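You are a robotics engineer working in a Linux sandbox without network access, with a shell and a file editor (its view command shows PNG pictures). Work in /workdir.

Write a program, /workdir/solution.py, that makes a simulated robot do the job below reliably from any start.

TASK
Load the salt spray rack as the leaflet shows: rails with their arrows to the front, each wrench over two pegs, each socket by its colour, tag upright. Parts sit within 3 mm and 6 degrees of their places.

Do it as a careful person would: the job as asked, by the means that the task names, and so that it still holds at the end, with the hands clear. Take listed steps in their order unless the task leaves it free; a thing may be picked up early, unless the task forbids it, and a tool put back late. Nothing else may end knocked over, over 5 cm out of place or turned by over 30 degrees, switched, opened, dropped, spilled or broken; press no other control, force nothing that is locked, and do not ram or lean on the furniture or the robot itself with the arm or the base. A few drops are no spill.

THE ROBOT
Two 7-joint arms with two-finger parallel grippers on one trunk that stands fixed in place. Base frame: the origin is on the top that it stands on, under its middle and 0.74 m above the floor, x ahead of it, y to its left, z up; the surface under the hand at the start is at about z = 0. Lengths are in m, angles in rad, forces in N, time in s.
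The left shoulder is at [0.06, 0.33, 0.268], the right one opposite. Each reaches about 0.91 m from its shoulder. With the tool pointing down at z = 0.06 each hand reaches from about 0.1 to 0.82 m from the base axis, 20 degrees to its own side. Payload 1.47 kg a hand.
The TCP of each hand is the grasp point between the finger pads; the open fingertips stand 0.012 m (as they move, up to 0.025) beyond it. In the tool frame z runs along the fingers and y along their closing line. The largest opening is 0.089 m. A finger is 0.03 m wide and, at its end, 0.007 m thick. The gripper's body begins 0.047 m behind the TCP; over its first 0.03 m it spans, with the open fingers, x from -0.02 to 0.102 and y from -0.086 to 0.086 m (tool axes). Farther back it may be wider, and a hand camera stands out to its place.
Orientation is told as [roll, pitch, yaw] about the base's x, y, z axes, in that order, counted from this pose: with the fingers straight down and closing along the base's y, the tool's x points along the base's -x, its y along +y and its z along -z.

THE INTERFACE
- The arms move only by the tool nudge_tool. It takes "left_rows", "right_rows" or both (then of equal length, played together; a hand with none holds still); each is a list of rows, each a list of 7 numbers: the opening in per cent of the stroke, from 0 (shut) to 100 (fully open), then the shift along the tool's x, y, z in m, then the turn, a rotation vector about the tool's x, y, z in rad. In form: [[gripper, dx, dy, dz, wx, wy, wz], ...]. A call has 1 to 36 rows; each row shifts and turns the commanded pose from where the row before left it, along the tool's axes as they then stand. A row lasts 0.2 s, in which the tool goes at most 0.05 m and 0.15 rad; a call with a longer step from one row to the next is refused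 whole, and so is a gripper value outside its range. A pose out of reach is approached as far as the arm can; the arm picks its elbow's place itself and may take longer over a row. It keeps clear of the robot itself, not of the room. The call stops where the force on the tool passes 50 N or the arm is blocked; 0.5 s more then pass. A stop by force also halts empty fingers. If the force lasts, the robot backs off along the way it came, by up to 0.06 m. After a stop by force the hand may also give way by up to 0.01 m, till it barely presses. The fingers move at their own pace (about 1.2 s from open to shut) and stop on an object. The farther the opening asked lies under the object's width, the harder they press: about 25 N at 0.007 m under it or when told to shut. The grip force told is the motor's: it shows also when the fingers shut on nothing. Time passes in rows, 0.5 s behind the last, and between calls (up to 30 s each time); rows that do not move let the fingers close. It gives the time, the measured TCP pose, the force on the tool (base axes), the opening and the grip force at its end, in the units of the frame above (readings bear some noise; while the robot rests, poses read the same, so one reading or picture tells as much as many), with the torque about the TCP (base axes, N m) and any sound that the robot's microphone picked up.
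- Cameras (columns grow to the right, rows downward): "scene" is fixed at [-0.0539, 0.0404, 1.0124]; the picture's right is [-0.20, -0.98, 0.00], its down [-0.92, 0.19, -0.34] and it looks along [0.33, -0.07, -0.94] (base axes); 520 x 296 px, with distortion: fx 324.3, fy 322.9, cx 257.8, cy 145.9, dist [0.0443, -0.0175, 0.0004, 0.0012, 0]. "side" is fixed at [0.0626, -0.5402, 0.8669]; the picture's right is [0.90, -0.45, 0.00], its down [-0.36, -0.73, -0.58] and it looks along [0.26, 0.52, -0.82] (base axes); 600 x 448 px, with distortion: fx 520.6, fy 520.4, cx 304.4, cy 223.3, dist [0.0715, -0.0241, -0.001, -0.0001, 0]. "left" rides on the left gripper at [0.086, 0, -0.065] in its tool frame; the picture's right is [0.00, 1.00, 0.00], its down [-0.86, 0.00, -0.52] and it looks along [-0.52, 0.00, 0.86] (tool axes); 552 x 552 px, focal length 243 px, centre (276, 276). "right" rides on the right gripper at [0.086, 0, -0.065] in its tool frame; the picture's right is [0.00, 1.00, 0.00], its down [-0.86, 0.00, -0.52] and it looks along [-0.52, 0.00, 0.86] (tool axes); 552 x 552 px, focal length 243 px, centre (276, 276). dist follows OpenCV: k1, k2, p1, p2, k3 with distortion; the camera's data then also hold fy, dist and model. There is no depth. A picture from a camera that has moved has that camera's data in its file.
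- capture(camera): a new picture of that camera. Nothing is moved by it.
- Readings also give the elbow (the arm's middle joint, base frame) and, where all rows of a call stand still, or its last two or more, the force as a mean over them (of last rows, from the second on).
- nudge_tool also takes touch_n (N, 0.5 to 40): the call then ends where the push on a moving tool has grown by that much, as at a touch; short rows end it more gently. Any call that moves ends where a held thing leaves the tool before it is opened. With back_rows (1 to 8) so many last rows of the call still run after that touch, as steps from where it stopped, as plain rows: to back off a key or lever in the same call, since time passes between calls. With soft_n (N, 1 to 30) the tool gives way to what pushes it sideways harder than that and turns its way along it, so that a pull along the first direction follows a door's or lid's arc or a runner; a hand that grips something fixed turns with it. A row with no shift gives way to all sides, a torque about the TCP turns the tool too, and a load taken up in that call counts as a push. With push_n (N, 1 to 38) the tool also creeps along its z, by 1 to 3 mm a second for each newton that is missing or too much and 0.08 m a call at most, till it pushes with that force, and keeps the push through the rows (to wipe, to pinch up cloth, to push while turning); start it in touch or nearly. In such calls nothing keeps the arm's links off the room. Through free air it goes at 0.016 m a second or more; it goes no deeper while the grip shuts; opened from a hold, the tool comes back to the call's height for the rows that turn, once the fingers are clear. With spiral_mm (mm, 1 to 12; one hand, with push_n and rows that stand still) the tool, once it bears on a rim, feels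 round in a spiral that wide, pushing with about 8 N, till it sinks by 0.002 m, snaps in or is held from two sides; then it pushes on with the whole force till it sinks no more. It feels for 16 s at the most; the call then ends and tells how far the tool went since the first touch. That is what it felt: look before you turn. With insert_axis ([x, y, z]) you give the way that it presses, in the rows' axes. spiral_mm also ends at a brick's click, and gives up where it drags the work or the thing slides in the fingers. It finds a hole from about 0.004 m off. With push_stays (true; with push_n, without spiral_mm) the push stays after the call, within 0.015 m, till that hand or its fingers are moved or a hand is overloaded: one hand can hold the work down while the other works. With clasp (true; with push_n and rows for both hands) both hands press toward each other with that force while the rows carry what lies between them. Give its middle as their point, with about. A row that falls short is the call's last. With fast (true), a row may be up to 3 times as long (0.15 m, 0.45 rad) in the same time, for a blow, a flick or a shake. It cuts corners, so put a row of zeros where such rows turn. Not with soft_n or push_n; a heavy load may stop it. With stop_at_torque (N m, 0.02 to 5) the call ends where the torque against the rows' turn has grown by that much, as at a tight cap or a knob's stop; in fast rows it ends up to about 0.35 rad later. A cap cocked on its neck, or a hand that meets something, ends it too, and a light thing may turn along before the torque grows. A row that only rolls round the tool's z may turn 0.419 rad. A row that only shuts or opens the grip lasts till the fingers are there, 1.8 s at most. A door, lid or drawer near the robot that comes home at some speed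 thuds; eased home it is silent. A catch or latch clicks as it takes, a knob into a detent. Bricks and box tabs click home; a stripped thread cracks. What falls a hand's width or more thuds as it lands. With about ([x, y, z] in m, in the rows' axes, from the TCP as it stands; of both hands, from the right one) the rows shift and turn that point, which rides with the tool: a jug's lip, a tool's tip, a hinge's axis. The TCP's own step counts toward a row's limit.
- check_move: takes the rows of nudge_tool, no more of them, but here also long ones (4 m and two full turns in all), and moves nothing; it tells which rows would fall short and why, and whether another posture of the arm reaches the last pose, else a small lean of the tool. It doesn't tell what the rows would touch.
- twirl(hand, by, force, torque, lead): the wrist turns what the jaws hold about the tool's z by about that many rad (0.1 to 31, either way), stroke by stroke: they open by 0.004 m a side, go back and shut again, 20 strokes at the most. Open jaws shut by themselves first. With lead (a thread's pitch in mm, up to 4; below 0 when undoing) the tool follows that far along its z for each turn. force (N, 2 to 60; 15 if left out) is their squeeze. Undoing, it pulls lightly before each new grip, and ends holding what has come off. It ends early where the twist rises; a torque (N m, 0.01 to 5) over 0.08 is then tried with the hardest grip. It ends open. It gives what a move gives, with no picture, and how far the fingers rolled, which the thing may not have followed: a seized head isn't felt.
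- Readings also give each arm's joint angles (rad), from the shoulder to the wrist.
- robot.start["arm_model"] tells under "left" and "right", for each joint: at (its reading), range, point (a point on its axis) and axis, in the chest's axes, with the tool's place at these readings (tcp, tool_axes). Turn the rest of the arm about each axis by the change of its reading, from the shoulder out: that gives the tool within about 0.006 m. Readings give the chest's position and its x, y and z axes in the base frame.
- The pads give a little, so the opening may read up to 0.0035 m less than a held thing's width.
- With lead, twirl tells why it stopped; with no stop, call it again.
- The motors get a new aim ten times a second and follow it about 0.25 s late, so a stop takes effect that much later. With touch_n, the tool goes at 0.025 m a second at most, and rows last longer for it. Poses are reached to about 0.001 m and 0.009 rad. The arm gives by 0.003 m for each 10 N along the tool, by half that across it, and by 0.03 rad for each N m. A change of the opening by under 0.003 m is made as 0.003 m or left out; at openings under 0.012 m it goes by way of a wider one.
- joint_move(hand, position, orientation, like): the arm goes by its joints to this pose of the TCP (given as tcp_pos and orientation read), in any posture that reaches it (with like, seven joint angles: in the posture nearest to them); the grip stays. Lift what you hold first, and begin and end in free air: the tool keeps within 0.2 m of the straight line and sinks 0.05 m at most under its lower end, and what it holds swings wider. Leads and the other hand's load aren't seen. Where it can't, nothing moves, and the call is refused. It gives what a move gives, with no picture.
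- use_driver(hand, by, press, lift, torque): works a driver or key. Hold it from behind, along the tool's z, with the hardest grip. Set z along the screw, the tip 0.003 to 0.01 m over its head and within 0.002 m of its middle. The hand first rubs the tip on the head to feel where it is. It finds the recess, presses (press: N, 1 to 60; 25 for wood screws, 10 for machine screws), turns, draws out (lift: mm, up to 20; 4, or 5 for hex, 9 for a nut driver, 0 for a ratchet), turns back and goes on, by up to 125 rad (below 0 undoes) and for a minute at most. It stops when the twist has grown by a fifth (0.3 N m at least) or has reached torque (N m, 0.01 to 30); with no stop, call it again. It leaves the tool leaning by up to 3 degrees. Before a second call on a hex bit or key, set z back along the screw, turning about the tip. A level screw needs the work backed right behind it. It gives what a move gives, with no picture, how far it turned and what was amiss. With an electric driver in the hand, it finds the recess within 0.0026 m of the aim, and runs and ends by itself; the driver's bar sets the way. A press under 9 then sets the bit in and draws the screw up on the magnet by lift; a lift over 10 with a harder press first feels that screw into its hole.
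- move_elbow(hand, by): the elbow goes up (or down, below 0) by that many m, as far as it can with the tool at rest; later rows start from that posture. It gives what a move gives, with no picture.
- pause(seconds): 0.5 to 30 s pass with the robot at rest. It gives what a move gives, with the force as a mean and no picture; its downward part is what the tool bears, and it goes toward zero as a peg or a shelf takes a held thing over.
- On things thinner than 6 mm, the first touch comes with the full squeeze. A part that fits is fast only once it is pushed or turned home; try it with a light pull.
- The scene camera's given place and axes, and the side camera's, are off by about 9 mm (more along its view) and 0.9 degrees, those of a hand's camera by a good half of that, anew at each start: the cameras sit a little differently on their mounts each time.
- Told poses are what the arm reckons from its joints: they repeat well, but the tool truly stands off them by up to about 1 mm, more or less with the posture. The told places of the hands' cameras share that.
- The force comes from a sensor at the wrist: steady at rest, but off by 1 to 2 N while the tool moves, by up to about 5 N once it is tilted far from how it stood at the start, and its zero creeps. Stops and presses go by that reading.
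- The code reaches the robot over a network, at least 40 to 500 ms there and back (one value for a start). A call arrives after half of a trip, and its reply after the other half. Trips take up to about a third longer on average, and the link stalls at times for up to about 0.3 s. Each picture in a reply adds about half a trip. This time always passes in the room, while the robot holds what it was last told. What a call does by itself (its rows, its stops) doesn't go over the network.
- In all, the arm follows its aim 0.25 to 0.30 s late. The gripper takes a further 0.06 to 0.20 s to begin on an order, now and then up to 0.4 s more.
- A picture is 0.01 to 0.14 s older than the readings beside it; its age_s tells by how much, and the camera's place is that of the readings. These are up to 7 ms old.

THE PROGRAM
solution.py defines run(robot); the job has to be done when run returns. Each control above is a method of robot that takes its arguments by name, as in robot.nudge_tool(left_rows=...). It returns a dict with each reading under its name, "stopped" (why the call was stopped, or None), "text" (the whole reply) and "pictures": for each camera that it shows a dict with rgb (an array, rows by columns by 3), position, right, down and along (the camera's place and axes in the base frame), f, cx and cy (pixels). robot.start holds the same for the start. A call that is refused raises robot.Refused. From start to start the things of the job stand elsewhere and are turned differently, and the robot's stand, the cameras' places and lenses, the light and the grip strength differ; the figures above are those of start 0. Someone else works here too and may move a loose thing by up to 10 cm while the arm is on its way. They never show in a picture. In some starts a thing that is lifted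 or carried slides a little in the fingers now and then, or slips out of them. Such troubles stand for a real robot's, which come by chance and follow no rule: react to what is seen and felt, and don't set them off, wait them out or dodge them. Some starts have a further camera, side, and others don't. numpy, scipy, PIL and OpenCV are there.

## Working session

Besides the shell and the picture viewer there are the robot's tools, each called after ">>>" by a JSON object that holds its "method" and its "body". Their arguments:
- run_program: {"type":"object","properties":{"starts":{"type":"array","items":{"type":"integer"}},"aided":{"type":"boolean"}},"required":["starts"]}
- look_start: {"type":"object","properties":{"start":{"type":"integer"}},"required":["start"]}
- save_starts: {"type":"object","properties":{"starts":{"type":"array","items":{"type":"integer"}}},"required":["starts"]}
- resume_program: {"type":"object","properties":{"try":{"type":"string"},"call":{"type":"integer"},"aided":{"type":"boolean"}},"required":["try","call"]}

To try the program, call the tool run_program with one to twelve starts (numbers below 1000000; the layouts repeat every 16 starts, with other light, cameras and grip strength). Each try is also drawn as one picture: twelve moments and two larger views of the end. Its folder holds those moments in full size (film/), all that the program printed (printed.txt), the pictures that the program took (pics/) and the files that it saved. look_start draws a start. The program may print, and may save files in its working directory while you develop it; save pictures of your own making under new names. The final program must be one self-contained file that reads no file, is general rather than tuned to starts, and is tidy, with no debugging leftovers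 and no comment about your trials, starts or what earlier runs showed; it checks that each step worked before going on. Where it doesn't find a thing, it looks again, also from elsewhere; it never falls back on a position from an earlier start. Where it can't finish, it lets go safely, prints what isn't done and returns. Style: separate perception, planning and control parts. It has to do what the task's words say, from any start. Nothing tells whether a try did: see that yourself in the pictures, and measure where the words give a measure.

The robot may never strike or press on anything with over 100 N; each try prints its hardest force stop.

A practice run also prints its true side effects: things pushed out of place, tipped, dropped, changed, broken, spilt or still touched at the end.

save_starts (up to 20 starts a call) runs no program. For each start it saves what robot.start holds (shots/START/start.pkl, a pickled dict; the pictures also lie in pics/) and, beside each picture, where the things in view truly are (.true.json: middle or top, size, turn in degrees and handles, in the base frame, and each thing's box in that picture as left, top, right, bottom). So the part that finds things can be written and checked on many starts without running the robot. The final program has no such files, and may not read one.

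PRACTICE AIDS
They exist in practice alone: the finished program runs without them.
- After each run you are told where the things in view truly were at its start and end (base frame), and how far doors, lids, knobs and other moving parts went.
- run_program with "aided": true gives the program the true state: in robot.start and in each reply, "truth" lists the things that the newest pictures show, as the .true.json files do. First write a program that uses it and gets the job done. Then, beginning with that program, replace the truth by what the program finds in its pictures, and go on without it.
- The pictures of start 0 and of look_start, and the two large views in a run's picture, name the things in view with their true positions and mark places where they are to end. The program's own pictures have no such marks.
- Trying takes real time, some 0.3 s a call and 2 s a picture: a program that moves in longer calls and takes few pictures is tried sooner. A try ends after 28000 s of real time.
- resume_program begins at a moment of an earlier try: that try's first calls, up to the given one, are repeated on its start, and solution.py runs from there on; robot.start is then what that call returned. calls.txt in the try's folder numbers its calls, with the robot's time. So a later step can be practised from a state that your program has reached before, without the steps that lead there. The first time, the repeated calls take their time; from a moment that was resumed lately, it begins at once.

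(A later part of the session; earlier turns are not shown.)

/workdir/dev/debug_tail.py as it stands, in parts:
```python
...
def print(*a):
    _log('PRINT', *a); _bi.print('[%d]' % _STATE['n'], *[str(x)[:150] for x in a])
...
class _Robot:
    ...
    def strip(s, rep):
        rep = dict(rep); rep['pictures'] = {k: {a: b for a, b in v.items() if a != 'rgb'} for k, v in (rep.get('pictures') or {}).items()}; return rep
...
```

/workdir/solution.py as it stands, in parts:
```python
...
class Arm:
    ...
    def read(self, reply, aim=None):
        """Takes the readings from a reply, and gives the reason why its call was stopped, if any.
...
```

View /workdir/v/a.png

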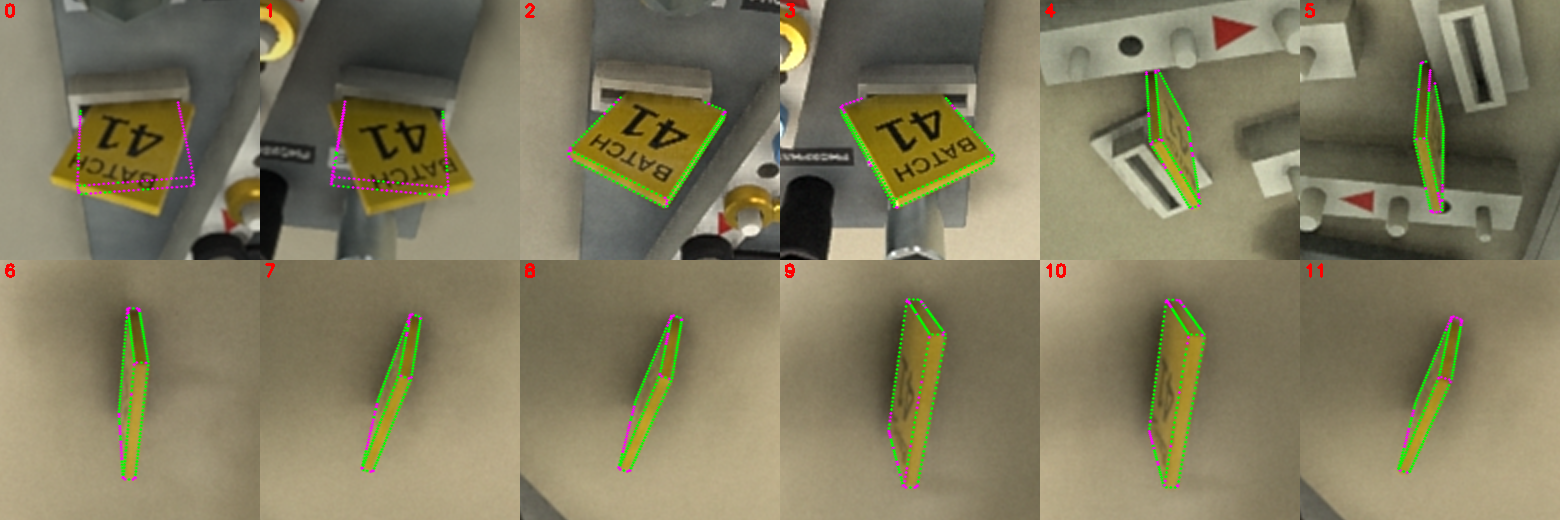

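```bash
cd /workdir && cat build.sh && ./build.sh && wc -l solution.py && diff clean_025.py solution.py; python3 -c "import ast;ast.parse(open('/workdir/solution.py').read())" && echo ok; grep -n "open(\|pickle\|imwrite\|truth" solution.py
```

```text
#!/bin/bash
# build.sh [debug [extra tails]]
cd /workdir; cat src/*.py > solution.py
if [ "$1" = debug ]; then cat dev/debug_tail.py >> solution.py; shift; for f in "$@"; do cat dev/$f >> solution.py; done; fi
python3 -c "exec(open('solution.py').read())" && wc -l solution.py
2029 solution.py
2029 solution.py
970,972d969
<     points = points[((unit(view.eye - points) * normals).sum(1) > 0.3) & view.shows(points, blockers)]
<     if len(points) < 8:
<         return 0
973a971,974
>     facing = (unit(view.eye - points) * normals).sum(1) > 0.3
>     rows = rows[:, facing & view.shows(rows[0], blockers) & view.shows(rows[1], blockers)]
>     if rows.shape[1] < 8:
>         return 0
ok
```

>>> {"method": "run_program", "body": {"starts": [120,121,122,123,124,125]}}

```text
start 120: the program ran to its end; ended at 704 s after 324 calls; force stops 0; side effects: none; picture: runs/027_start120/film.png
truly, at the start (base frame, m): rack base middle [0.325, -0.05, 0.017], turned -90.0 degrees; peg rail middle [0.4, 0.135, 0.018], turned -90.0 degrees; peg rail middle [0.431, 0.185, 0.018], turned -92.0 degrees; silver ring wrench middle [0.346, -0.334, 0.017], turned -23.0 degrees; silver test socket middle [0.173, 0.164, 0.019], turned -84.0 degrees; black ring wrench middle [0.377, -0.26, 0.017], turned -23.0 degrees; black test socket middle [0.284, 0.144, 0.019], turned -113.0 degrees; gold ring wrench middle [0.33, -0.371, 0.017], turned -23.0 degrees; gold test socket middle [0.227, 0.171, 0.019], turned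 -84.0 degrees; blue ring wrench middle [0.362, -0.297, 0.017], turned -23.0 degrees; blue test socket middle [0.27, 0.205, 0.019], turned -86.0 degrees; collector tube middle [0.051, 0.192, 0.038], turned 39.0 degrees; fog funnel middle [0.188, 0.296, 0.023], turned 120.0 degrees; batch tag middle [0.46, 0.297, 0.029], turned -112.0 degrees; leaflet middle [0.59, -0.061, 0.133], turned -88.0 degrees; wrench rest middle [0.354, -0.316, 0.007], turned -113.0 degrees
truly, at the end (base frame, m): rack base middle [0.325, -0.05, 0.017], turned -90.0 degrees; peg rail middle [0.289, 0.025, 0.032], turned -106.0 degrees; peg rail middle [0.289, -0.125, 0.032], turned -74.0 degrees; silver ring wrench middle [0.237, -0.049, 0.041], turned -90.0 degrees; silver test socket middle [0.411, 0.062, 0.033], turned -23.0 degrees; black ring wrench middle [0.272, -0.049, 0.04], turned -90.0 degrees; black test socket middle [0.411, 0.015, 0.033], turned -90.0 degrees; gold ring wrench middle [0.307, -0.05, 0.04], turned -90.0 degrees; gold test socket middle [0.41, -0.034, 0.033], turned -95.0 degrees; blue ring wrench middle [0.342, -0.05, 0.04], turned -90.0 degrees; blue test socket middle [0.41, -0.081, 0.033], turned -95.0 degrees; collector tube middle [0.403, -0.149, 0.052], turned -21.0 degrees; fog funnel middle [0.403, -0.149, 0.096], turned 150.0 degrees; batch tag middle [0.345, 0.064, 0.037], turned -90.0 degrees; stem thermometer middle [0.287, -0.5, 0.069], turned -90.0 degrees; air pipe middle [0.345, -0.5, 0.077], turned -90.0 degrees
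Trying again: the fingers did not close on the black wrench.
The rack is loaded.

start 121: the program ran to its end; ended at 648 s after 306 calls; force stops 0; side effects: none; picture: runs/027_start121/film.png
truly, at the start (base frame, m): rack base middle [0.265, -0.042, 0.017], turned -93.0 degrees; peg rail middle [0.384, 0.147, 0.018], turned -88.0 degrees; peg rail middle [0.399, 0.2, 0.018], turned -86.0 degrees; silver ring wrench middle [0.262, -0.318, 0.017], turned -3.0 degrees; silver test socket middle [0.099, 0.062, 0.019], turned -99.0 degrees; black ring wrench middle [0.267, -0.238, 0.017], turned -3.0 degrees; black test socket middle [0.282, 0.147, 0.019], turned -106.0 degrees; gold ring wrench middle [0.26, -0.358, 0.017], turned -3.0 degrees; gold test socket middle [0.188, 0.163, 0.019], turned -61.0 degrees; blue ring wrench middle [0.265, -0.278, 0.017], turned -3.0 degrees; blue test socket middle [0.29, 0.198, 0.019], turned 179.0 degrees; collector tube middle [0.322, 0.374, 0.038], turned 95.0 degrees; fog funnel middle [0.195, 0.292, 0.023], turned 133.0 degrees; batch tag middle [0.378, 0.302, 0.029], turned -82.0 degrees; leaflet middle [0.542, -0.112, 0.133], turned -92.0 degrees; immersion heater middle [0.403, -0.5, 0.08], turned -90.0 degrees
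truly, at the end (base frame, m): rack base middle [0.265, -0.042, 0.017], turned -93.0 degrees; peg rail middle [0.234, 0.035, 0.032], turned -109.0 degrees; peg rail middle [0.226, -0.115, 0.032], turned -78.0 degrees; silver ring wrench middle [0.177, -0.037, 0.041], turned -93.0 degrees; silver test socket middle [0.357, 0.064, 0.033], turned -87.0 degrees; black ring wrench middle [0.213, -0.039, 0.04], turned -93.0 degrees; black test socket middle [0.354, 0.018, 0.033], turned -100.0 degrees; gold ring wrench middle [0.248, -0.041, 0.04], turned -93.0 degrees; gold test socket middle [0.351, -0.031, 0.033], turned -99.0 degrees; blue ring wrench middle [0.283, -0.044, 0.04], turned -93.0 degrees; blue test socket middle [0.349, -0.078, 0.033], turned 153.0 degrees; collector tube middle [0.339, -0.144, 0.052], turned 107.0 degrees; fog funnel middle [0.338, -0.144, 0.096], turned 144.0 degrees; batch tag middle [0.292, 0.069, 0.037], turned -93.0 degrees; stem thermometer middle [0.287, -0.5, 0.069], turned -90.0 degrees; air pipe middle [0.345, -0.5, 0.077], turned -90.0 degrees
The rack is loaded.

start 122: the program ran to its end; ended at 950 s after 404 calls; force stops 0; side effects: none; picture: runs/027_start122/film.png
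truly, at the start (base frame, m): rack base middle [0.293, 0.09, 0.017], turned -90.0 degrees; peg rail middle [0.4, 0.291, 0.018], turned -99.0 degrees; peg rail middle [0.471, 0.346, 0.018], turned -85.0 degrees; silver ring wrench middle [0.322, -0.183, 0.017], turned 8.0 degrees; silver test socket middle [0.139, 0.235, 0.019], turned 122.0 degrees; black ring wrench middle [0.311, -0.103, 0.017], turned 8.0 degrees; black test socket middle [0.284, 0.291, 0.019], turned -73.0 degrees; gold ring wrench middle [0.327, -0.222, 0.017], turned 8.0 degrees; gold test socket middle [0.222, 0.302, 0.019], turned 34.0 degrees; blue ring wrench middle [0.316, -0.143, 0.017], turned 8.0 degrees; blue test socket middle [0.265, 0.357, 0.019], turned -89.0 degrees; collector tube middle [0.338, 0.51, 0.038], turned 160.0 degrees; fog funnel middle [0.155, 0.468, 0.023], turned -14.0 degrees; batch tag middle [0.452, 0.43, 0.029], turned -92.0 degrees; leaflet middle [0.584, 0.082, 0.133], turned -90.0 degrees; tag holder middle [0.452, 0.43, 0.009], turned -92.0 degrees
truly, at the end (base frame, m): rack base middle [0.293, 0.09, 0.017], turned -90.0 degrees; peg rail middle [0.258, 0.165, 0.032], turned -107.0 degrees; peg rail middle [0.256, 0.015, 0.032], turned -75.0 degrees; silver ring wrench middle [0.206, 0.09, 0.041], turned -91.0 degrees; silver test socket middle [0.378, 0.201, 0.033], turned 157.0 degrees; black ring wrench middle [0.24, 0.09, 0.04], turned -91.0 degrees; black test socket middle [0.378, 0.153, 0.033], turned -85.0 degrees; gold ring wrench middle [0.274, 0.09, 0.04], turned -91.0 degrees; gold test socket middle [0.379, 0.105, 0.033], turned 36.0 degrees; blue ring wrench middle [0.31, 0.089, 0.04], turned -91.0 degrees; blue test socket middle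 [0.378, 0.057, 0.033], turned 143.0 degrees; collector tube middle [0.37, -0.009, 0.052], turned 175.0 degrees; fog funnel middle [0.37, -0.009, 0.096], turned -15.0 degrees; batch tag middle [0.314, 0.202, 0.037], turned -90.0 degrees; stem thermometer middle [0.287, -0.35, 0.069], turned -90.0 degrees; air pipe middle [0.345, -0.35, 0.077], turned -90.0 degrees
Trying again: the part has slipped out of the left hand.
Trying again: the right hand was stopped: stopped in row 22 (right hand): the held thing left the tool; the commanded pose is now the measured one.
Trying again: the part has slipped out of the right hand.
The rack is loaded.

start 123: the program ran to its end; ended at 758 s after 330 calls; force stops 0; side effects: none; picture: runs/027_start123/film.png
truly, at the start (base frame, m): rack base middle [0.415, 0.003, 0.017], turned -88.0 degrees; peg rail middle [0.445, 0.2, 0.018], turned -92.0 degrees; peg rail middle [0.475, 0.261, 0.018], turned -89.0 degrees; silver ring wrench middle [0.447, -0.275, 0.017], turned 18.0 degrees; silver test socket middle [0.201, 0.232, 0.019], turned -92.0 degrees; black ring wrench middle [0.423, -0.199, 0.017], turned 18.0 degrees; black test socket middle [0.335, 0.195, 0.019], turned -88.0 degrees; gold ring wrench middle [0.459, -0.313, 0.017], turned 18.0 degrees; gold test socket middle [0.284, 0.252, 0.019], turned 78.0 degrees; blue ring wrench middle [0.435, -0.237, 0.017], turned 18.0 degrees; blue test socket middle [0.338, 0.242, 0.019], turned -78.0 degrees; collector tube middle [0.514, 0.331, 0.038], turned 94.0 degrees; fog funnel middle [0.142, 0.06, 0.023], turned -158.0 degrees; batch tag middle [0.436, 0.348, 0.029], turned -103.0 degrees; wrench rest middle [0.441, -0.256, 0.007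], turned -72.0 degrees; immersion heater middle [0.453, -0.45, 0.08], turned -90.0 degrees
truly, at the end (base frame, m): rack base middle [0.415, 0.003, 0.017], turned -88.0 degrees; peg rail middle [0.377, 0.077, 0.032], turned -104.0 degrees; peg rail middle [0.383, -0.073, 0.032], turned -72.0 degrees; silver ring wrench middle [0.328, 0.0, 0.041], turned -88.0 degrees; silver test socket middle [0.496, 0.118, 0.033], turned -95.0 degrees; black ring wrench middle [0.362, 0.001, 0.04], turned -88.0 degrees; black test socket middle [0.498, 0.07, 0.033], turned -81.0 degrees; gold ring wrench middle [0.397, 0.003, 0.04], turned -88.0 degrees; gold test socket middle [0.5, 0.022, 0.033], turned 96.0 degrees; blue ring wrench middle [0.433, 0.005, 0.04], turned -88.0 degrees; blue test socket middle [0.501, -0.026, 0.033], turned -21.0 degrees; collector tube middle [0.498, -0.092, 0.052], turned 66.0 degrees; fog funnel middle [0.498, -0.092, 0.096], turned 175.0 degrees; batch tag middle [0.431, 0.117, 0.037], turned -88.0 degrees; stem thermometer middle [0.337, -0.45, 0.069], turned -90.0 degrees; air pipe middle [0.395, -0.45, 0.077], turned -90.0 degrees
Trying again: the blue socket is no longer where it was.
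The rack is loaded.

start 124: the program ran to its end; ended at 755 s after 332 calls; force stops 0; side effects: none; picture: runs/027_start124/film.png
truly, at the start (base frame, m): rack base middle [0.328, 0.0, 0.017], turned -89.0 degrees; peg rail middle [0.415, 0.201, 0.018], turned -91.0 degrees; peg rail middle [0.4, 0.24, 0.018], turned -90.0 degrees; silver ring wrench middle [0.298, -0.285, 0.017], turned -6.0 degrees; silver test socket middle [0.176, 0.199, 0.019], turned 168.0 degrees; black ring wrench middle [0.306, -0.205, 0.017], turned -6.0 degrees; black test socket middle [0.288, 0.188, 0.019], turned -16.0 degrees; gold ring wrench middle [0.295, -0.324, 0.017], turned -6.0 degrees; gold test socket middle [0.237, 0.208, 0.019], turned -101.0 degrees; blue ring wrench middle [0.302, -0.245, 0.017], turned -6.0 degrees; blue test socket middle [0.287, 0.242, 0.019], turned -89.0 degrees; collector tube middle [0.162, 0.267, 0.038], turned -178.0 degrees; fog funnel middle [0.565, 0.291, 0.023], turned -4.0 degrees; batch tag middle [0.4, 0.334, 0.029], turned -92.0 degrees; leaflet middle [0.607, -0.025, 0.133], turned -87.0 degrees; tag holder middle [0.4, 0.334, 0.009], turned -92.0 degrees
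truly, at the end (base frame, m): rack base middle [0.328, 0.0, 0.017], turned -89.0 degrees; peg rail middle [0.292, 0.074, 0.032], turned -105.0 degrees; peg rail middle [0.294, -0.076, 0.032], turned -73.0 degrees; silver ring wrench middle [0.241, -0.001, 0.041], turned -89.0 degrees; silver test socket middle [0.412, 0.113, 0.033], turned -148.0 degrees; black ring wrench middle [0.275, -0.001, 0.04], turned -89.0 degrees; black test socket middle [0.412, 0.064, 0.033], turned 31.0 degrees; gold ring wrench middle [0.311, -0.001, 0.04], turned -89.0 degrees; gold test socket middle [0.414, 0.017, 0.033], turned -82.0 degrees; blue ring wrench middle [0.345, 0.0, 0.04], turned -89.0 degrees; blue test socket middle [0.414, -0.032, 0.033], turned -88.0 degrees; collector tube middle [0.409, -0.097, 0.052], turned -145.0 degrees; fog funnel middle [0.408, -0.098, 0.096], turned -18.0 degrees; batch tag middle [0.347, 0.113, 0.037], turned -89.0 degrees; stem thermometer middle [0.287, -0.45, 0.069], turned -90.0 degrees; air pipe middle [0.345, -0.45, 0.077], turned -90.0 degrees
Trying again: the right hand was stopped: stopped in row 8 (right hand): the force on the tool changed by as much as was asked; the commanded pose now lies on the row's line, as far along as the tool got.
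Trying again: the black socket is no longer where it was.
The rack is loaded.

start 125: the program ran to its end; ended at 818 s after 360 calls; force stops 0; side effects: none; picture: runs/027_start125/film.png
truly, at the start (base frame, m): rack base middle [0.363, -0.152, 0.017], turned 91.0 degrees; peg rail middle [0.401, 0.021, 0.018], turned -91.0 degrees; peg rail middle [0.417, 0.094, 0.018], turned -79.0 degrees; silver ring wrench middle [0.253, -0.433, 0.017], turned 8.0 degrees; silver test socket middle [0.198, 0.094, 0.019], turned -72.0 degrees; black ring wrench middle [0.241, -0.354, 0.017], turned 8.0 degrees; black test socket middle [0.281, 0.042, 0.019], turned -52.0 degrees; gold ring wrench middle [0.258, -0.473, 0.017], turned 8.0 degrees; gold test socket middle [0.198, -0.064, 0.019], turned -62.0 degrees; blue ring wrench middle [0.247, -0.394, 0.017], turned 8.0 degrees; blue test socket middle [0.215, 0.035, 0.019], turned -84.0 degrees; collector tube middle [0.035, 0.195, 0.038], turned -128.0 degrees; fog funnel middle [0.27, 0.237, 0.023], turned -139.0 degrees; batch tag middle [0.426, 0.208, 0.029], turned -71.0 degrees; leaflet middle [0.607, -0.135, 0.133], turned -88.0 degrees; stem thermometer middle [0.287, -0.6, 0.069], turned -90.0 degrees
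truly, at the end (base frame, m): rack base middle [0.363, -0.152, 0.017], turned 91.0 degrees; peg rail middle [0.399, -0.226, 0.032], turned 74.0 degrees; peg rail middle [0.397, -0.076, 0.032], turned 107.0 degrees; silver ring wrench middle [0.45, -0.15, 0.041], turned 91.0 degrees; silver test socket middle [0.28, -0.265, 0.033], turned -82.0 degrees; black ring wrench middle [0.416, -0.151, 0.04], turned 91.0 degrees; black test socket middle [0.279, -0.217, 0.033], turned -29.0 degrees; gold ring wrench middle [0.381, -0.151, 0.04], turned 91.0 degrees; gold test socket middle [0.278, -0.169, 0.033], turned 37.0 degrees; blue ring wrench middle [0.346, -0.152, 0.04], turned 91.0 degrees; blue test socket middle [0.277, -0.121, 0.033], turned -95.0 degrees; collector tube middle [0.283, -0.055, 0.052], turned -127.0 degrees; fog funnel middle [0.283, -0.054, 0.096], turned -138.0 degrees; batch tag middle [0.345, -0.265, 0.037], turned 91.0 degrees; stem thermometer middle [0.287, -0.6, 0.069], turned -90.0 degrees; air pipe middle [0.345, -0.6, 0.077], turned -90.0 degrees
Trying again: the part has slipped out of the right hand.
The rack is loaded.
```

```bash
cd /workdir && md5sum solution.py && ls runs/027_start120 && cat runs/027_start120/printed.txt | head -20; ls dev
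```

```text
80722a150007c5373b5903c54704f44b  solution.py
calls.txt
film
film.png
pics
printed.txt
solution.py
Trying again: the fingers did not close on the black wrench.
The rack is loaded.
a.py
cal.pkl
cal.py
cal2.py
cal3.py
cal4.py
cal5.py
cal6.py
cal95.py
cases
cases.py
cmd.py
col.py
cv.py
debug_tail.py
det.py
e.py
e1.py
e2.py
e3.py
e4.py
e5.py
e6.py
ed.py
frompics.py
h.py
inject.py
inject2.py
inject3.py
kin0.py
lf.py
lf2.py
lib.py
m_all.py
m_base.py
m_leaf.py
m_ring.py
m_wr.py
meas.py
mk.py
mont.py
mot.py
o1.txt
o2.txt
ortho.py
ov.py
p2.py
par_all.pkl
par_base.pkl
par_wr.pkl
pl.py
pr.py
pr2.py
pr3.py
probeD.pkl
probeF.pkl
probe_tail.py
pv.py
q.py
q2.py
replay.py
replay2.py
rk.py
rp.py
sc.py
scene0.pkl
scene1.pkl
scene10.pkl
scene11.pkl
scene12.pkl
scene13.pkl
scene14.pkl
scene2.pkl
scene3.pkl
scene4.pkl
scene5.pkl
scene6.pkl
scene7.pkl
scene8.pkl
scene9.pkl
snap.py
st.py
st2.py
story.sh
sv.py
sv2.py
t1.py
t10.py
t11.py
t12.py
t2.py
t3.py
t4.py
t5.py
t9.py
```

View /workdir/runs/027_start122/film.png

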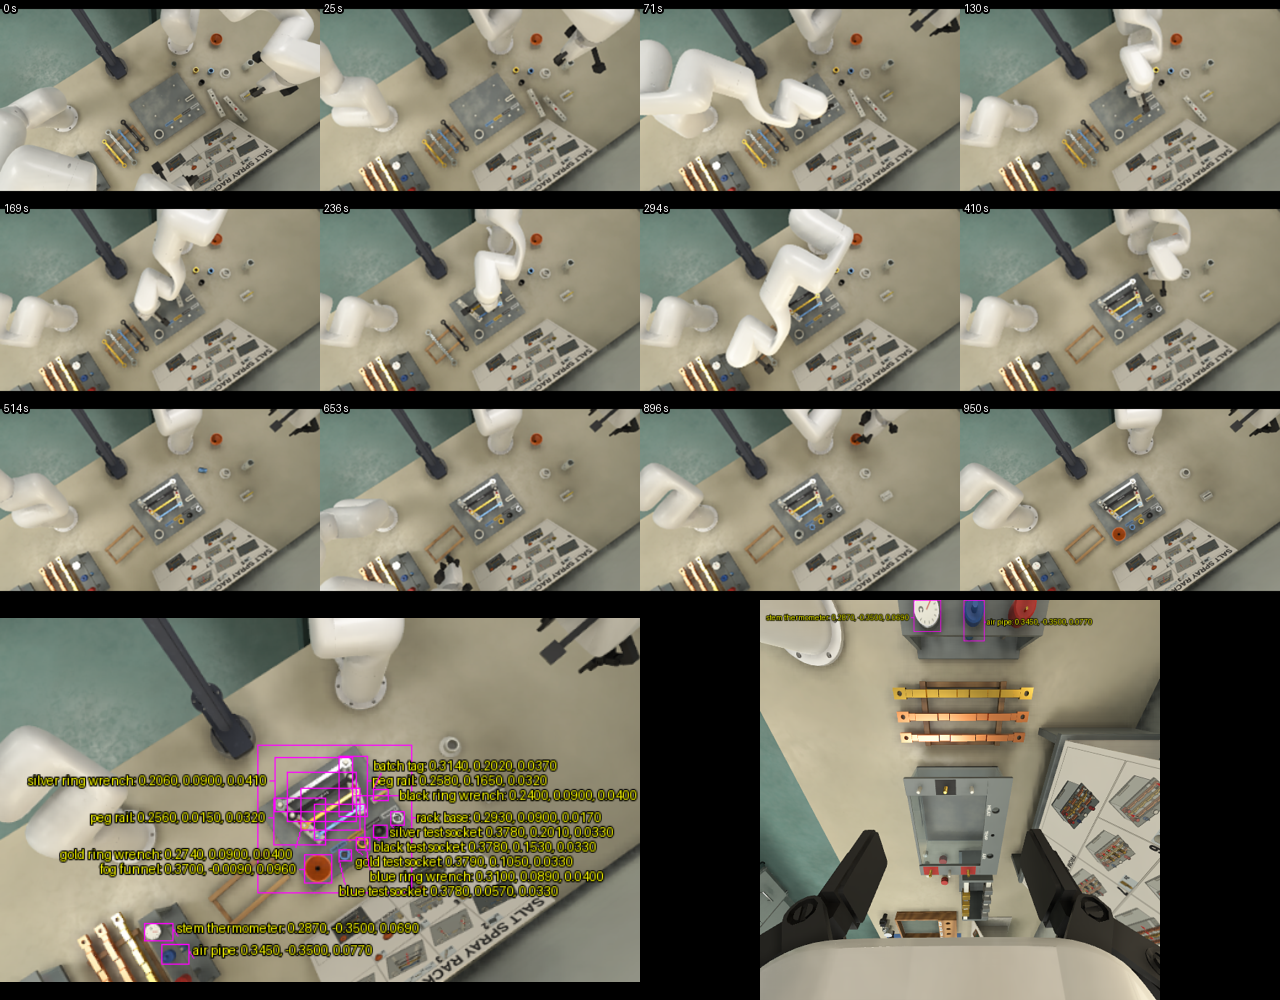

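```bash
cd /workdir && cat > dev/final_meas.py <<'EOF'
import sys, numpy as np
# one line per try: start; rack x y yaw; rail1 x y z yaw; rail2; silver wr; silver so; black wr; black so; gold wr; gold so; blue wr; blue so; tube; funnel; tag
c = np.cos(np.radians(15.9))
W = dict(blue=54.7, gold=18.25, black=-18.2, silver=-54.6)
S = dict(silver=0, black=1, gold=2, blue=3)
names = ['rail', 'rail'] + [f'{k} {t}' for k in ('silver', 'black', 'gold', 'blue') for t in ('wrench', 'socket')] + ['tube', 'funnel', 'tag']
for line in open(sys.argv[1]):
    if not line.strip(): continue
    p = [[float(v) for v in s.split()] for s in line.split(';')]
    start, rack = int(p[0][0]), p[1]
    a = np.radians(rack[2]); R = np.array([[np.cos(a), np.sin(a)], [-np.sin(a), np.cos(a)]])
    worst = (0, ''); wa = (0, ''); wz = (0, '')
    for n, q in zip(names, p[2:]):
        xy = R @ (np.array(q[:2]) - rack[:2]) * 1000
        yaw = (q[3] - rack[2] + 180) % 360 - 180
        if n == 'rail':
            s = np.sign(xy[0]); t = (75.2 * s, -35.55); da = yaw - 15.9 * s; z = .032
        elif 'wrench' in n:
            t = (0, -35.55 + W[n.split()[0]] * c); da = yaw; z = .0403
        elif 'socket' in n:
            t = (-112 + 48 * S[n.split()[0]], 85.2); da = 0; z = .033
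        elif n == 'tag':
            t = (-113.3, 20.1); da = yaw; z = .037
        else:
            t = (98.2, 78.3); da = 0; z = .052 if n == 'tube' else .096
        d = np.linalg.norm(xy - t)
        worst = max(worst, (d, n)); wa = max(wa, (abs(da), n)); wz = max(wz, (abs(q[2] - z) * 1000, n))
    print(start, 'worst offset %.1f mm (%s), turn %.1f deg (%s), height %.1f mm (%s)' % (*worst, *wa, *wz))
EOF
cat > dev/ends027.txt <<'EOF'
120; .325 -.05 -90; .289 .025 .032 -106; .289 -.125 .032 -74; .237 -.049 .041 -90; .411 .062 .033 0; .272 -.049 .04 -90; .411 .015 .033 0; .307 -.05 .04 -90; .41 -.034 .033 0; .342 -.05 .04 -90; .41 -.081 .033 0; .403 -.149 .052 0; .403 -.149 .096 0; .345 .064 .037 -90
121; .265 -.042 -93; .234 .035 .032 -109; .226 -.115 .032 -78; .177 -.037 .041 -93; .357 .064 .033 0; .213 -.039 .04 -93; .354 .018 .033 0; .248 -.041 .04 -93; .351 -.031 .033 0; .283 -.044 .04 -93; .349 -.078 .033 0; .339 -.144 .052 0; .338 -.144 .096 0; .292 .069 .037 -93
122; .293 .09 -90; .258 .165 .032 -107; .256 .015 .032 -75; .206 .09 .041 -91; .378 .201 .033 0; .24 .09 .04 -91; .378 .153 .033 0; .274 .09 .04 -91; .379 .105 .033 0; .31 .089 .04 -91; .378 .057 .033 0; .37 -.009 .052 0; .37 -.009 .096 0; .314 .202 .037 -90
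123; .415 .003 -88; .377 .077 .032 -104; .383 -.073 .032 -72; .328 0 .041 -88; .496 .118 .033 0; .362 .001 .04 -88; .498 .07 .033 0; .397 .003 .04 -88; .5 .022 .033 0; .433 .005 .04 -88; .501 -.026 .033 0; .498 -.092 .052 0; .498 -.092 .096 0; .431 .117 .037 -88
124; .328 0 -89; .292 .074 .032 -105; .294 -.076 .032 -73; .241 -.001 .041 -89; .412 .113 .033 0; .275 -.001 .04 -89; .412 .064 .033 0; .311 -.001 .04 -89; .414 .017 .033 0; .345 0 .04 -89; .414 -.032 .033 0; .409 -.097 .052 0; .408 -.098 .096 0; .347 .113 .037 -89
125; .363 -.152 91; .399 -.226 .032 74; .397 -.076 .032 107; .45 -.15 .041 91; .28 -.265 .033 0; .416 -.151 .04 91; .279 -.217 .033 0; .381 -.151 .04 91; .278 -.169 .033 0; .346 -.152 .04 91; .277 -.121 .033 0; .283 -.055 .052 0; .283 -.054 .096 0; .345 -.265 .037 91
EOF
python3 dev/final_meas.py dev/ends027.txt
```

```text
120 worst offset 1.3 mm (black socket), turn 0.1 deg (rail), height 0.7 mm (silver wrench)
121 worst offset 1.7 mm (silver socket), turn 0.9 deg (rail), height 0.7 mm (silver wrench)
122 worst offset 1.6 mm (tag), turn 1.1 deg (rail), height 0.7 mm (silver wrench)
123 worst offset 1.7 mm (blue wrench), turn 0.1 deg (rail), height 0.7 mm (silver wrench)
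124 worst offset 1.5 mm (blue socket), turn 0.1 deg (rail), height 0.7 mm (silver wrench)
125 worst offset 1.2 mm (funnel), turn 1.1 deg (rail), height 0.7 mm (silver wrench)
```

>>> {"method": "run_program", "body": {"starts": [126,127,128,129,130,131]}}

```text
start 126: the program ran to its end; ended at 770 s after 315 calls; force stops 0; side effects: none; picture: runs/028_start126/film.png
truly, at the start (base frame, m): rack base middle [0.301, -0.006, 0.017], turned -92.0 degrees; peg rail middle [0.438, 0.199, 0.018], turned -90.0 degrees; peg rail middle [0.4, 0.24, 0.018], turned -90.0 degrees; silver ring wrench middle [0.283, -0.288, 0.017], turned -6.0 degrees; silver test socket middle [0.12, 0.158, 0.019], turned -163.0 degrees; black ring wrench middle [0.292, -0.209, 0.017], turned -6.0 degrees; black test socket middle [0.274, 0.171, 0.019], turned -134.0 degrees; gold ring wrench middle [0.279, -0.328, 0.017], turned -6.0 degrees; gold test socket middle [0.224, 0.18, 0.019], turned -102.0 degrees; blue ring wrench middle [0.288, -0.249, 0.017], turned -6.0 degrees; blue test socket middle [0.229, 0.249, 0.019], turned -60.0 degrees; collector tube middle [0.581, 0.258, 0.038], turned 48.0 degrees; fog funnel middle [0.281, 0.433, 0.023], turned 88.0 degrees; batch tag middle [0.39, 0.325, 0.029], turned -92.0 degrees; leaflet middle [0.543, -0.058, 0.133], turned -91.0 degrees; wrench rest middle [0.286, -0.268, 0.007], turned -96.0 degrees
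truly, at the end (base frame, m): rack base middle [0.301, -0.006, 0.017], turned -92.0 degrees; peg rail middle [0.263, -0.079, 0.032], turned -76.0 degrees; peg rail middle [0.268, 0.071, 0.032], turned -108.0 degrees; silver ring wrench middle [0.213, -0.002, 0.041], turned -92.0 degrees; silver test socket middle [0.389, 0.103, 0.033], turned -152.0 degrees; black ring wrench middle [0.249, -0.004, 0.04], turned -92.0 degrees; black test socket middle [0.389, 0.054, 0.033], turned -152.0 degrees; gold ring wrench middle [0.283, -0.006, 0.04], turned -92.0 degrees; gold test socket middle [0.387, 0.007, 0.033], turned -86.0 degrees; blue ring wrench middle [0.318, -0.007, 0.04], turned -92.0 degrees; blue test socket middle [0.385, -0.042, 0.033], turned -85.0 degrees; collector tube middle [0.376, -0.107, 0.052], turned 47.0 degrees; fog funnel middle [0.376, -0.107, 0.096], turned 87.0 degrees; batch tag middle [0.325, 0.107, 0.037], turned -92.0 degrees; stem thermometer middle [0.287, -0.45, 0.069], turned -90.0 degrees; air pipe middle [0.345, -0.45, 0.077], turned -90.0 degrees
The rack is loaded.

start 127: the program ran to its end; ended at 623 s after 307 calls; force stops 0; side effects: none; picture: runs/028_start127/film.png
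truly, at the start (base frame, m): rack base middle [0.36, 0.037, 0.017], turned 90.0 degrees; peg rail middle [0.401, 0.212, 0.018], turned -91.0 degrees; peg rail middle [0.402, 0.296, 0.018], turned -76.0 degrees; silver ring wrench middle [0.33, -0.228, 0.017], turned 6.0 degrees; silver test socket middle [0.224, 0.277, 0.019], turned -79.0 degrees; black ring wrench middle [0.321, -0.149, 0.017], turned 6.0 degrees; black test socket middle [0.284, 0.217, 0.019], turned -71.0 degrees; gold ring wrench middle [0.334, -0.268, 0.017], turned 6.0 degrees; gold test socket middle [0.226, 0.22, 0.019], turned -141.0 degrees; blue ring wrench middle [0.325, -0.188, 0.017], turned 6.0 degrees; blue test socket middle [0.291, 0.271, 0.019], turned -97.0 degrees; collector tube middle [0.441, 0.46, 0.038], turned 67.0 degrees; fog funnel middle [0.089, 0.095, 0.023], turned 162.0 degrees; batch tag middle [0.41, 0.382, 0.029], turned -101.0 degrees; leaflet middle [0.596, 0.053, 0.133], turned -91.0 degrees; immersion heater middle [0.403, -0.4, 0.08], turned -90.0 degrees
truly, at the end (base frame, m): rack base middle [0.358, 0.039, 0.017], turned 89.0 degrees; peg rail middle [0.393, -0.037, 0.032], turned 74.0 degrees; peg rail middle [0.394, 0.113, 0.032], turned 106.0 degrees; silver ring wrench middle [0.446, 0.038, 0.041], turned 89.0 degrees; silver test socket middle [0.273, -0.073, 0.033], turned -98.0 degrees; black ring wrench middle [0.41, 0.038, 0.04], turned 90.0 degrees; black test socket middle [0.273, -0.025, 0.033], turned -83.0 degrees; gold ring wrench middle [0.376, 0.039, 0.04], turned 90.0 degrees; gold test socket middle [0.273, 0.025, 0.033], turned -150.0 degrees; blue ring wrench middle [0.342, 0.038, 0.04], turned 89.0 degrees; blue test socket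 middle [0.274, 0.071, 0.033], turned -83.0 degrees; collector tube middle [0.282, 0.137, 0.052], turned 81.0 degrees; fog funnel middle [0.281, 0.136, 0.096], turned 177.0 degrees; batch tag middle [0.336, -0.074, 0.037], turned -90.0 degrees; stem thermometer middle [0.287, -0.4, 0.069], turned -90.0 degrees; air pipe middle [0.345, -0.4, 0.077], turned -90.0 degrees
The rack is loaded.

start 128: the program ran to its end; ended at 768 s after 367 calls; force stops 0; side effects: none; picture: runs/028_start128/film.png
truly, at the start (base frame, m): rack base middle [0.229, -0.024, 0.017], turned -179.0 degrees; peg rail middle [0.336, 0.132, 0.018], turned -92.0 degrees; peg rail middle [0.341, 0.196, 0.018], turned -104.0 degrees; silver ring wrench middle [0.339, -0.339, 0.017], turned -2.0 degrees; silver test socket middle [0.055, 0.114, 0.019], turned -63.0 degrees; black ring wrench middle [0.342, -0.259, 0.017], turned -2.0 degrees; black test socket middle [0.227, 0.13, 0.019], turned -79.0 degrees; gold ring wrench middle [0.337, -0.379, 0.017], turned -2.0 degrees; gold test socket middle [0.148, 0.152, 0.019], turned -110.0 degrees; blue ring wrench middle [0.341, -0.299, 0.017], turned -2.0 degrees; blue test socket middle [0.197, 0.223, 0.019], turned -86.0 degrees; collector tube middle [-0.008, 0.149, 0.038], turned 13.0 degrees; fog funnel middle [0.176, 0.334, 0.023], turned -152.0 degrees; batch tag middle [0.4, 0.287, 0.029], turned -77.0 degrees; immersion heater middle [0.353, -0.5, 0.08], turned -90.0 degrees; wrench rest middle [0.34, -0.319, 0.007], turned -92.0 degrees
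truly, at the end (base frame, m): rack base middle [0.229, -0.024, 0.017], turned -179.0 degrees; peg rail middle [0.304, 0.013, 0.032], turned 165.0 degrees; peg rail middle [0.153, 0.012, 0.032], turned -163.0 degrees; silver ring wrench middle [0.228, 0.065, 0.041], turned -180.0 degrees; silver test socket middle [0.343, -0.108, 0.033], turned -55.0 degrees; black ring wrench middle [0.228, 0.03, 0.04], turned -180.0 degrees; black test socket middle [0.295, -0.108, 0.033], turned -58.0 degrees; gold ring wrench middle [0.23, -0.005, 0.04], turned -179.0 degrees; gold test socket middle [0.246, -0.109, 0.033], turned -113.0 degrees; blue ring wrench middle [0.23, -0.04, 0.04], turned -179.0 degrees; blue test socket middle [0.199, -0.109, 0.033], turned -60.0 degrees; collector tube middle [0.132, -0.102, 0.052], turned 57.0 degrees; fog funnel middle [0.133, -0.103, 0.096], turned -166.0 degrees; batch tag middle [0.342, -0.043, 0.037], turned 1.0 degrees; immersion heater middle [0.353, -0.5, 0.08], turned -90.0 degrees; stem thermometer middle [0.237, -0.5, 0.069], turned -90.0 degrees
Trying again: the part has slipped out of the right hand.
The rack is loaded.

start 129: the program ran to its end; ended at 902 s after 417 calls; force stops 0; side effects: none; picture: runs/028_start129/film.png
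truly, at the start (base frame, m): rack base middle [0.297, -0.105, 0.017], turned 10.0 degrees; peg rail middle [0.453, 0.068, 0.018], turned -95.0 degrees; peg rail middle [0.454, 0.151, 0.018], turned -97.0 degrees; silver ring wrench middle [0.271, -0.384, 0.017], turned 21.0 degrees; silver test socket middle [0.175, 0.1, 0.019], turned -81.0 degrees; black ring wrench middle [0.242, -0.309, 0.017], turned 21.0 degrees; black test socket middle [0.334, 0.088, 0.019], turned -98.0 degrees; gold ring wrench middle [0.286, -0.421, 0.017], turned 21.0 degrees; gold test socket middle [0.245, 0.078, 0.019], turned 45.0 degrees; blue ring wrench middle [0.257, -0.347, 0.017], turned 21.0 degrees; blue test socket middle [0.248, 0.134, 0.019], turned -65.0 degrees; collector tube middle [0.393, 0.311, 0.038], turned 99.0 degrees; fog funnel middle [0.215, 0.278, 0.023], turned -31.0 degrees; batch tag middle [0.463, 0.23, 0.029], turned -87.0 degrees; immersion heater middle [0.453, -0.55, 0.08], turned -90.0 degrees; air pipe middle [0.395, -0.55, 0.077], turned -90.0 degrees
truly, at the end (base frame, m): rack base middle [0.297, -0.105, 0.017], turned 10.0 degrees; peg rail middle [0.229, -0.154, 0.032], turned -6.0 degrees; peg rail middle [0.377, -0.127, 0.032], turned 25.0 degrees; silver ring wrench middle [0.313, -0.192, 0.041], turned 10.0 degrees; silver test socket middle [0.172, -0.041, 0.033], turned -44.0 degrees; black ring wrench middle [0.307, -0.157, 0.04], turned 10.0 degrees; black test socket middle [0.219, -0.032, 0.033], turned -104.0 degrees; gold ring wrench middle [0.3, -0.123, 0.04], turned 10.0 degrees; gold test socket middle [0.267, -0.024, 0.033], turned 13.0 degrees; blue ring wrench middle [0.294, -0.089, 0.04], turned 10.0 degrees; blue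 test socket middle [0.313, -0.016, 0.033], turned 18.0 degrees; collector tube middle [0.38, -0.011, 0.052], turned 94.0 degrees; fog funnel middle [0.38, -0.012, 0.096], turned -36.0 degrees; batch tag middle [0.182, -0.105, 0.037], turned -170.0 degrees; stem thermometer middle [0.337, -0.55, 0.069], turned -90.0 degrees; air pipe middle [0.395, -0.55, 0.077], turned -90.0 degrees
Trying again: the blue wrench is no longer where it was.
Trying again: the blue wrench is not as it was in the hand.
Trying again: the part has slipped out of the right hand.
The rack is loaded.

start 130: the program ran to its end; ended at 754 s after 319 calls; force stops 0; side effects: none; picture: runs/028_start130/film.png
truly, at the start (base frame, m): rack base middle [0.315, 0.02, 0.017], turned -2.0 degrees; peg rail middle [0.469, 0.186, 0.018], turned -87.0 degrees; peg rail middle [0.452, 0.253, 0.018], turned -93.0 degrees; silver ring wrench middle [0.471, -0.28, 0.017], turned 18.0 degrees; silver test socket middle [0.296, 0.296, 0.019], turned -89.0 degrees; black ring wrench middle [0.446, -0.204, 0.017], turned 18.0 degrees; black test socket middle [0.34, 0.185, 0.019], turned -107.0 degrees; gold ring wrench middle [0.483, -0.318, 0.017], turned 18.0 degrees; gold test socket middle [0.279, 0.191, 0.019], turned -119.0 degrees; blue ring wrench middle [0.459, -0.242, 0.017], turned 18.0 degrees; blue test socket middle [0.344, 0.242, 0.019], turned -104.0 degrees; collector tube middle [0.523, 0.433, 0.038], turned -21.0 degrees; fog funnel middle [0.207, 0.279, 0.023], turned -21.0 degrees; batch tag middle [0.433, 0.341, 0.029], turned -79.0 degrees; wrench rest middle [0.465, -0.261, 0.007], turned -72.0 degrees; immersion heater middle [0.453, -0.45, 0.08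], turned -90.0 degrees
truly, at the end (base frame, m): rack base middle [0.315, 0.02, 0.017], turned -2.0 degrees; peg rail middle [0.238, -0.012, 0.032], turned -18.0 degrees; peg rail middle [0.389, -0.018, 0.032], turned 14.0 degrees; silver ring wrench middle [0.312, -0.067, 0.041], turned -2.0 degrees; silver test socket middle [0.207, 0.109, 0.033], turned -129.0 degrees; black ring wrench middle [0.314, -0.032, 0.04], turned 178.0 degrees; black test socket middle [0.254, 0.108, 0.033], turned -122.0 degrees; gold ring wrench middle [0.314, 0.003, 0.04], turned -2.0 degrees; gold test socket middle [0.302, 0.105, 0.033], turned -121.0 degrees; blue ring wrench middle [0.316, 0.037, 0.04], turned -2.0 degrees; blue test socket middle [0.35, 0.105, 0.033], turned -124.0 degrees; collector tube middle [0.416, 0.095, 0.052], turned -38.0 degrees; fog funnel middle [0.417, 0.094, 0.096], turned -23.0 degrees; batch tag middle [0.203, 0.045, 0.037], turned -1.0 degrees; stem thermometer middle [0.337, -0.45, 0.069], turned -90.0 degrees; air pipe middle [0.395, -0.45, 0.077], turned -90.0 degrees
Trying again: the rail is no longer where it was.
The rack is loaded.

start 131: the program ran to its end; ended at 639 s after 314 calls; force stops 0; side effects: none; picture: runs/028_start131/film.png
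truly, at the start (base frame, m): rack base middle [0.301, -0.053, 0.017], turned -91.0 degrees; peg rail middle [0.336, 0.12, 0.018], turned -95.0 degrees; peg rail middle [0.406, 0.211, 0.018], turned -89.0 degrees; silver ring wrench middle [0.266, -0.33, 0.017], turned 12.0 degrees; silver test socket middle [0.158, 0.189, 0.019], turned -107.0 degrees; black ring wrench middle [0.249, -0.252, 0.017], turned 12.0 degrees; black test socket middle [0.149, 0.057, 0.019], turned -82.0 degrees; gold ring wrench middle [0.275, -0.369, 0.017], turned 12.0 degrees; gold test socket middle [0.221, 0.189, 0.019], turned -107.0 degrees; blue ring wrench middle [0.257, -0.291, 0.017], turned 12.0 degrees; blue test socket middle [0.223, 0.128, 0.019], turned -112.0 degrees; collector tube middle [0.09, 0.157, 0.038], turned -93.0 degrees; fog funnel middle [0.489, 0.374, 0.023], turned 177.0 degrees; batch tag middle [0.451, 0.271, 0.029], turned -108.0 degrees; leaflet middle [0.615, 0.073, 0.133], turned -90.0 degrees; immersion heater middle [0.403, -0.5, 0.08], turned -90.0 degrees
truly, at the end (base frame, m): rack base middle [0.301, -0.053, 0.017], turned -91.0 degrees; peg rail middle [0.264, -0.127, 0.032], turned -75.0 degrees; peg rail middle [0.267, 0.023, 0.032], turned -108.0 degrees; silver ring wrench middle [0.213, -0.05, 0.041], turned -91.0 degrees; silver test socket middle [0.388, 0.058, 0.033], turned -85.0 degrees; black ring wrench middle [0.248, -0.051, 0.04], turned -91.0 degrees; black test socket middle [0.387, 0.009, 0.033], turned -91.0 degrees; gold ring wrench middle [0.283, -0.053, 0.04], turned -91.0 degrees; gold test socket middle [0.387, -0.039, 0.033], turned -157.0 degrees; blue ring wrench middle [0.318, -0.053, 0.04], turned -91.0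 degrees; blue test socket middle [0.386, -0.087, 0.033], turned -86.0 degrees; collector tube middle [0.378, -0.153, 0.052], turned -79.0 degrees; fog funnel middle [0.377, -0.153, 0.096], turned 177.0 degrees; batch tag middle [0.323, 0.061, 0.037], turned -90.0 degrees; stem thermometer middle [0.287, -0.5, 0.069], turned -90.0 degrees; air pipe middle [0.345, -0.5, 0.077], turned -90.0 degrees
The rack is loaded.
```

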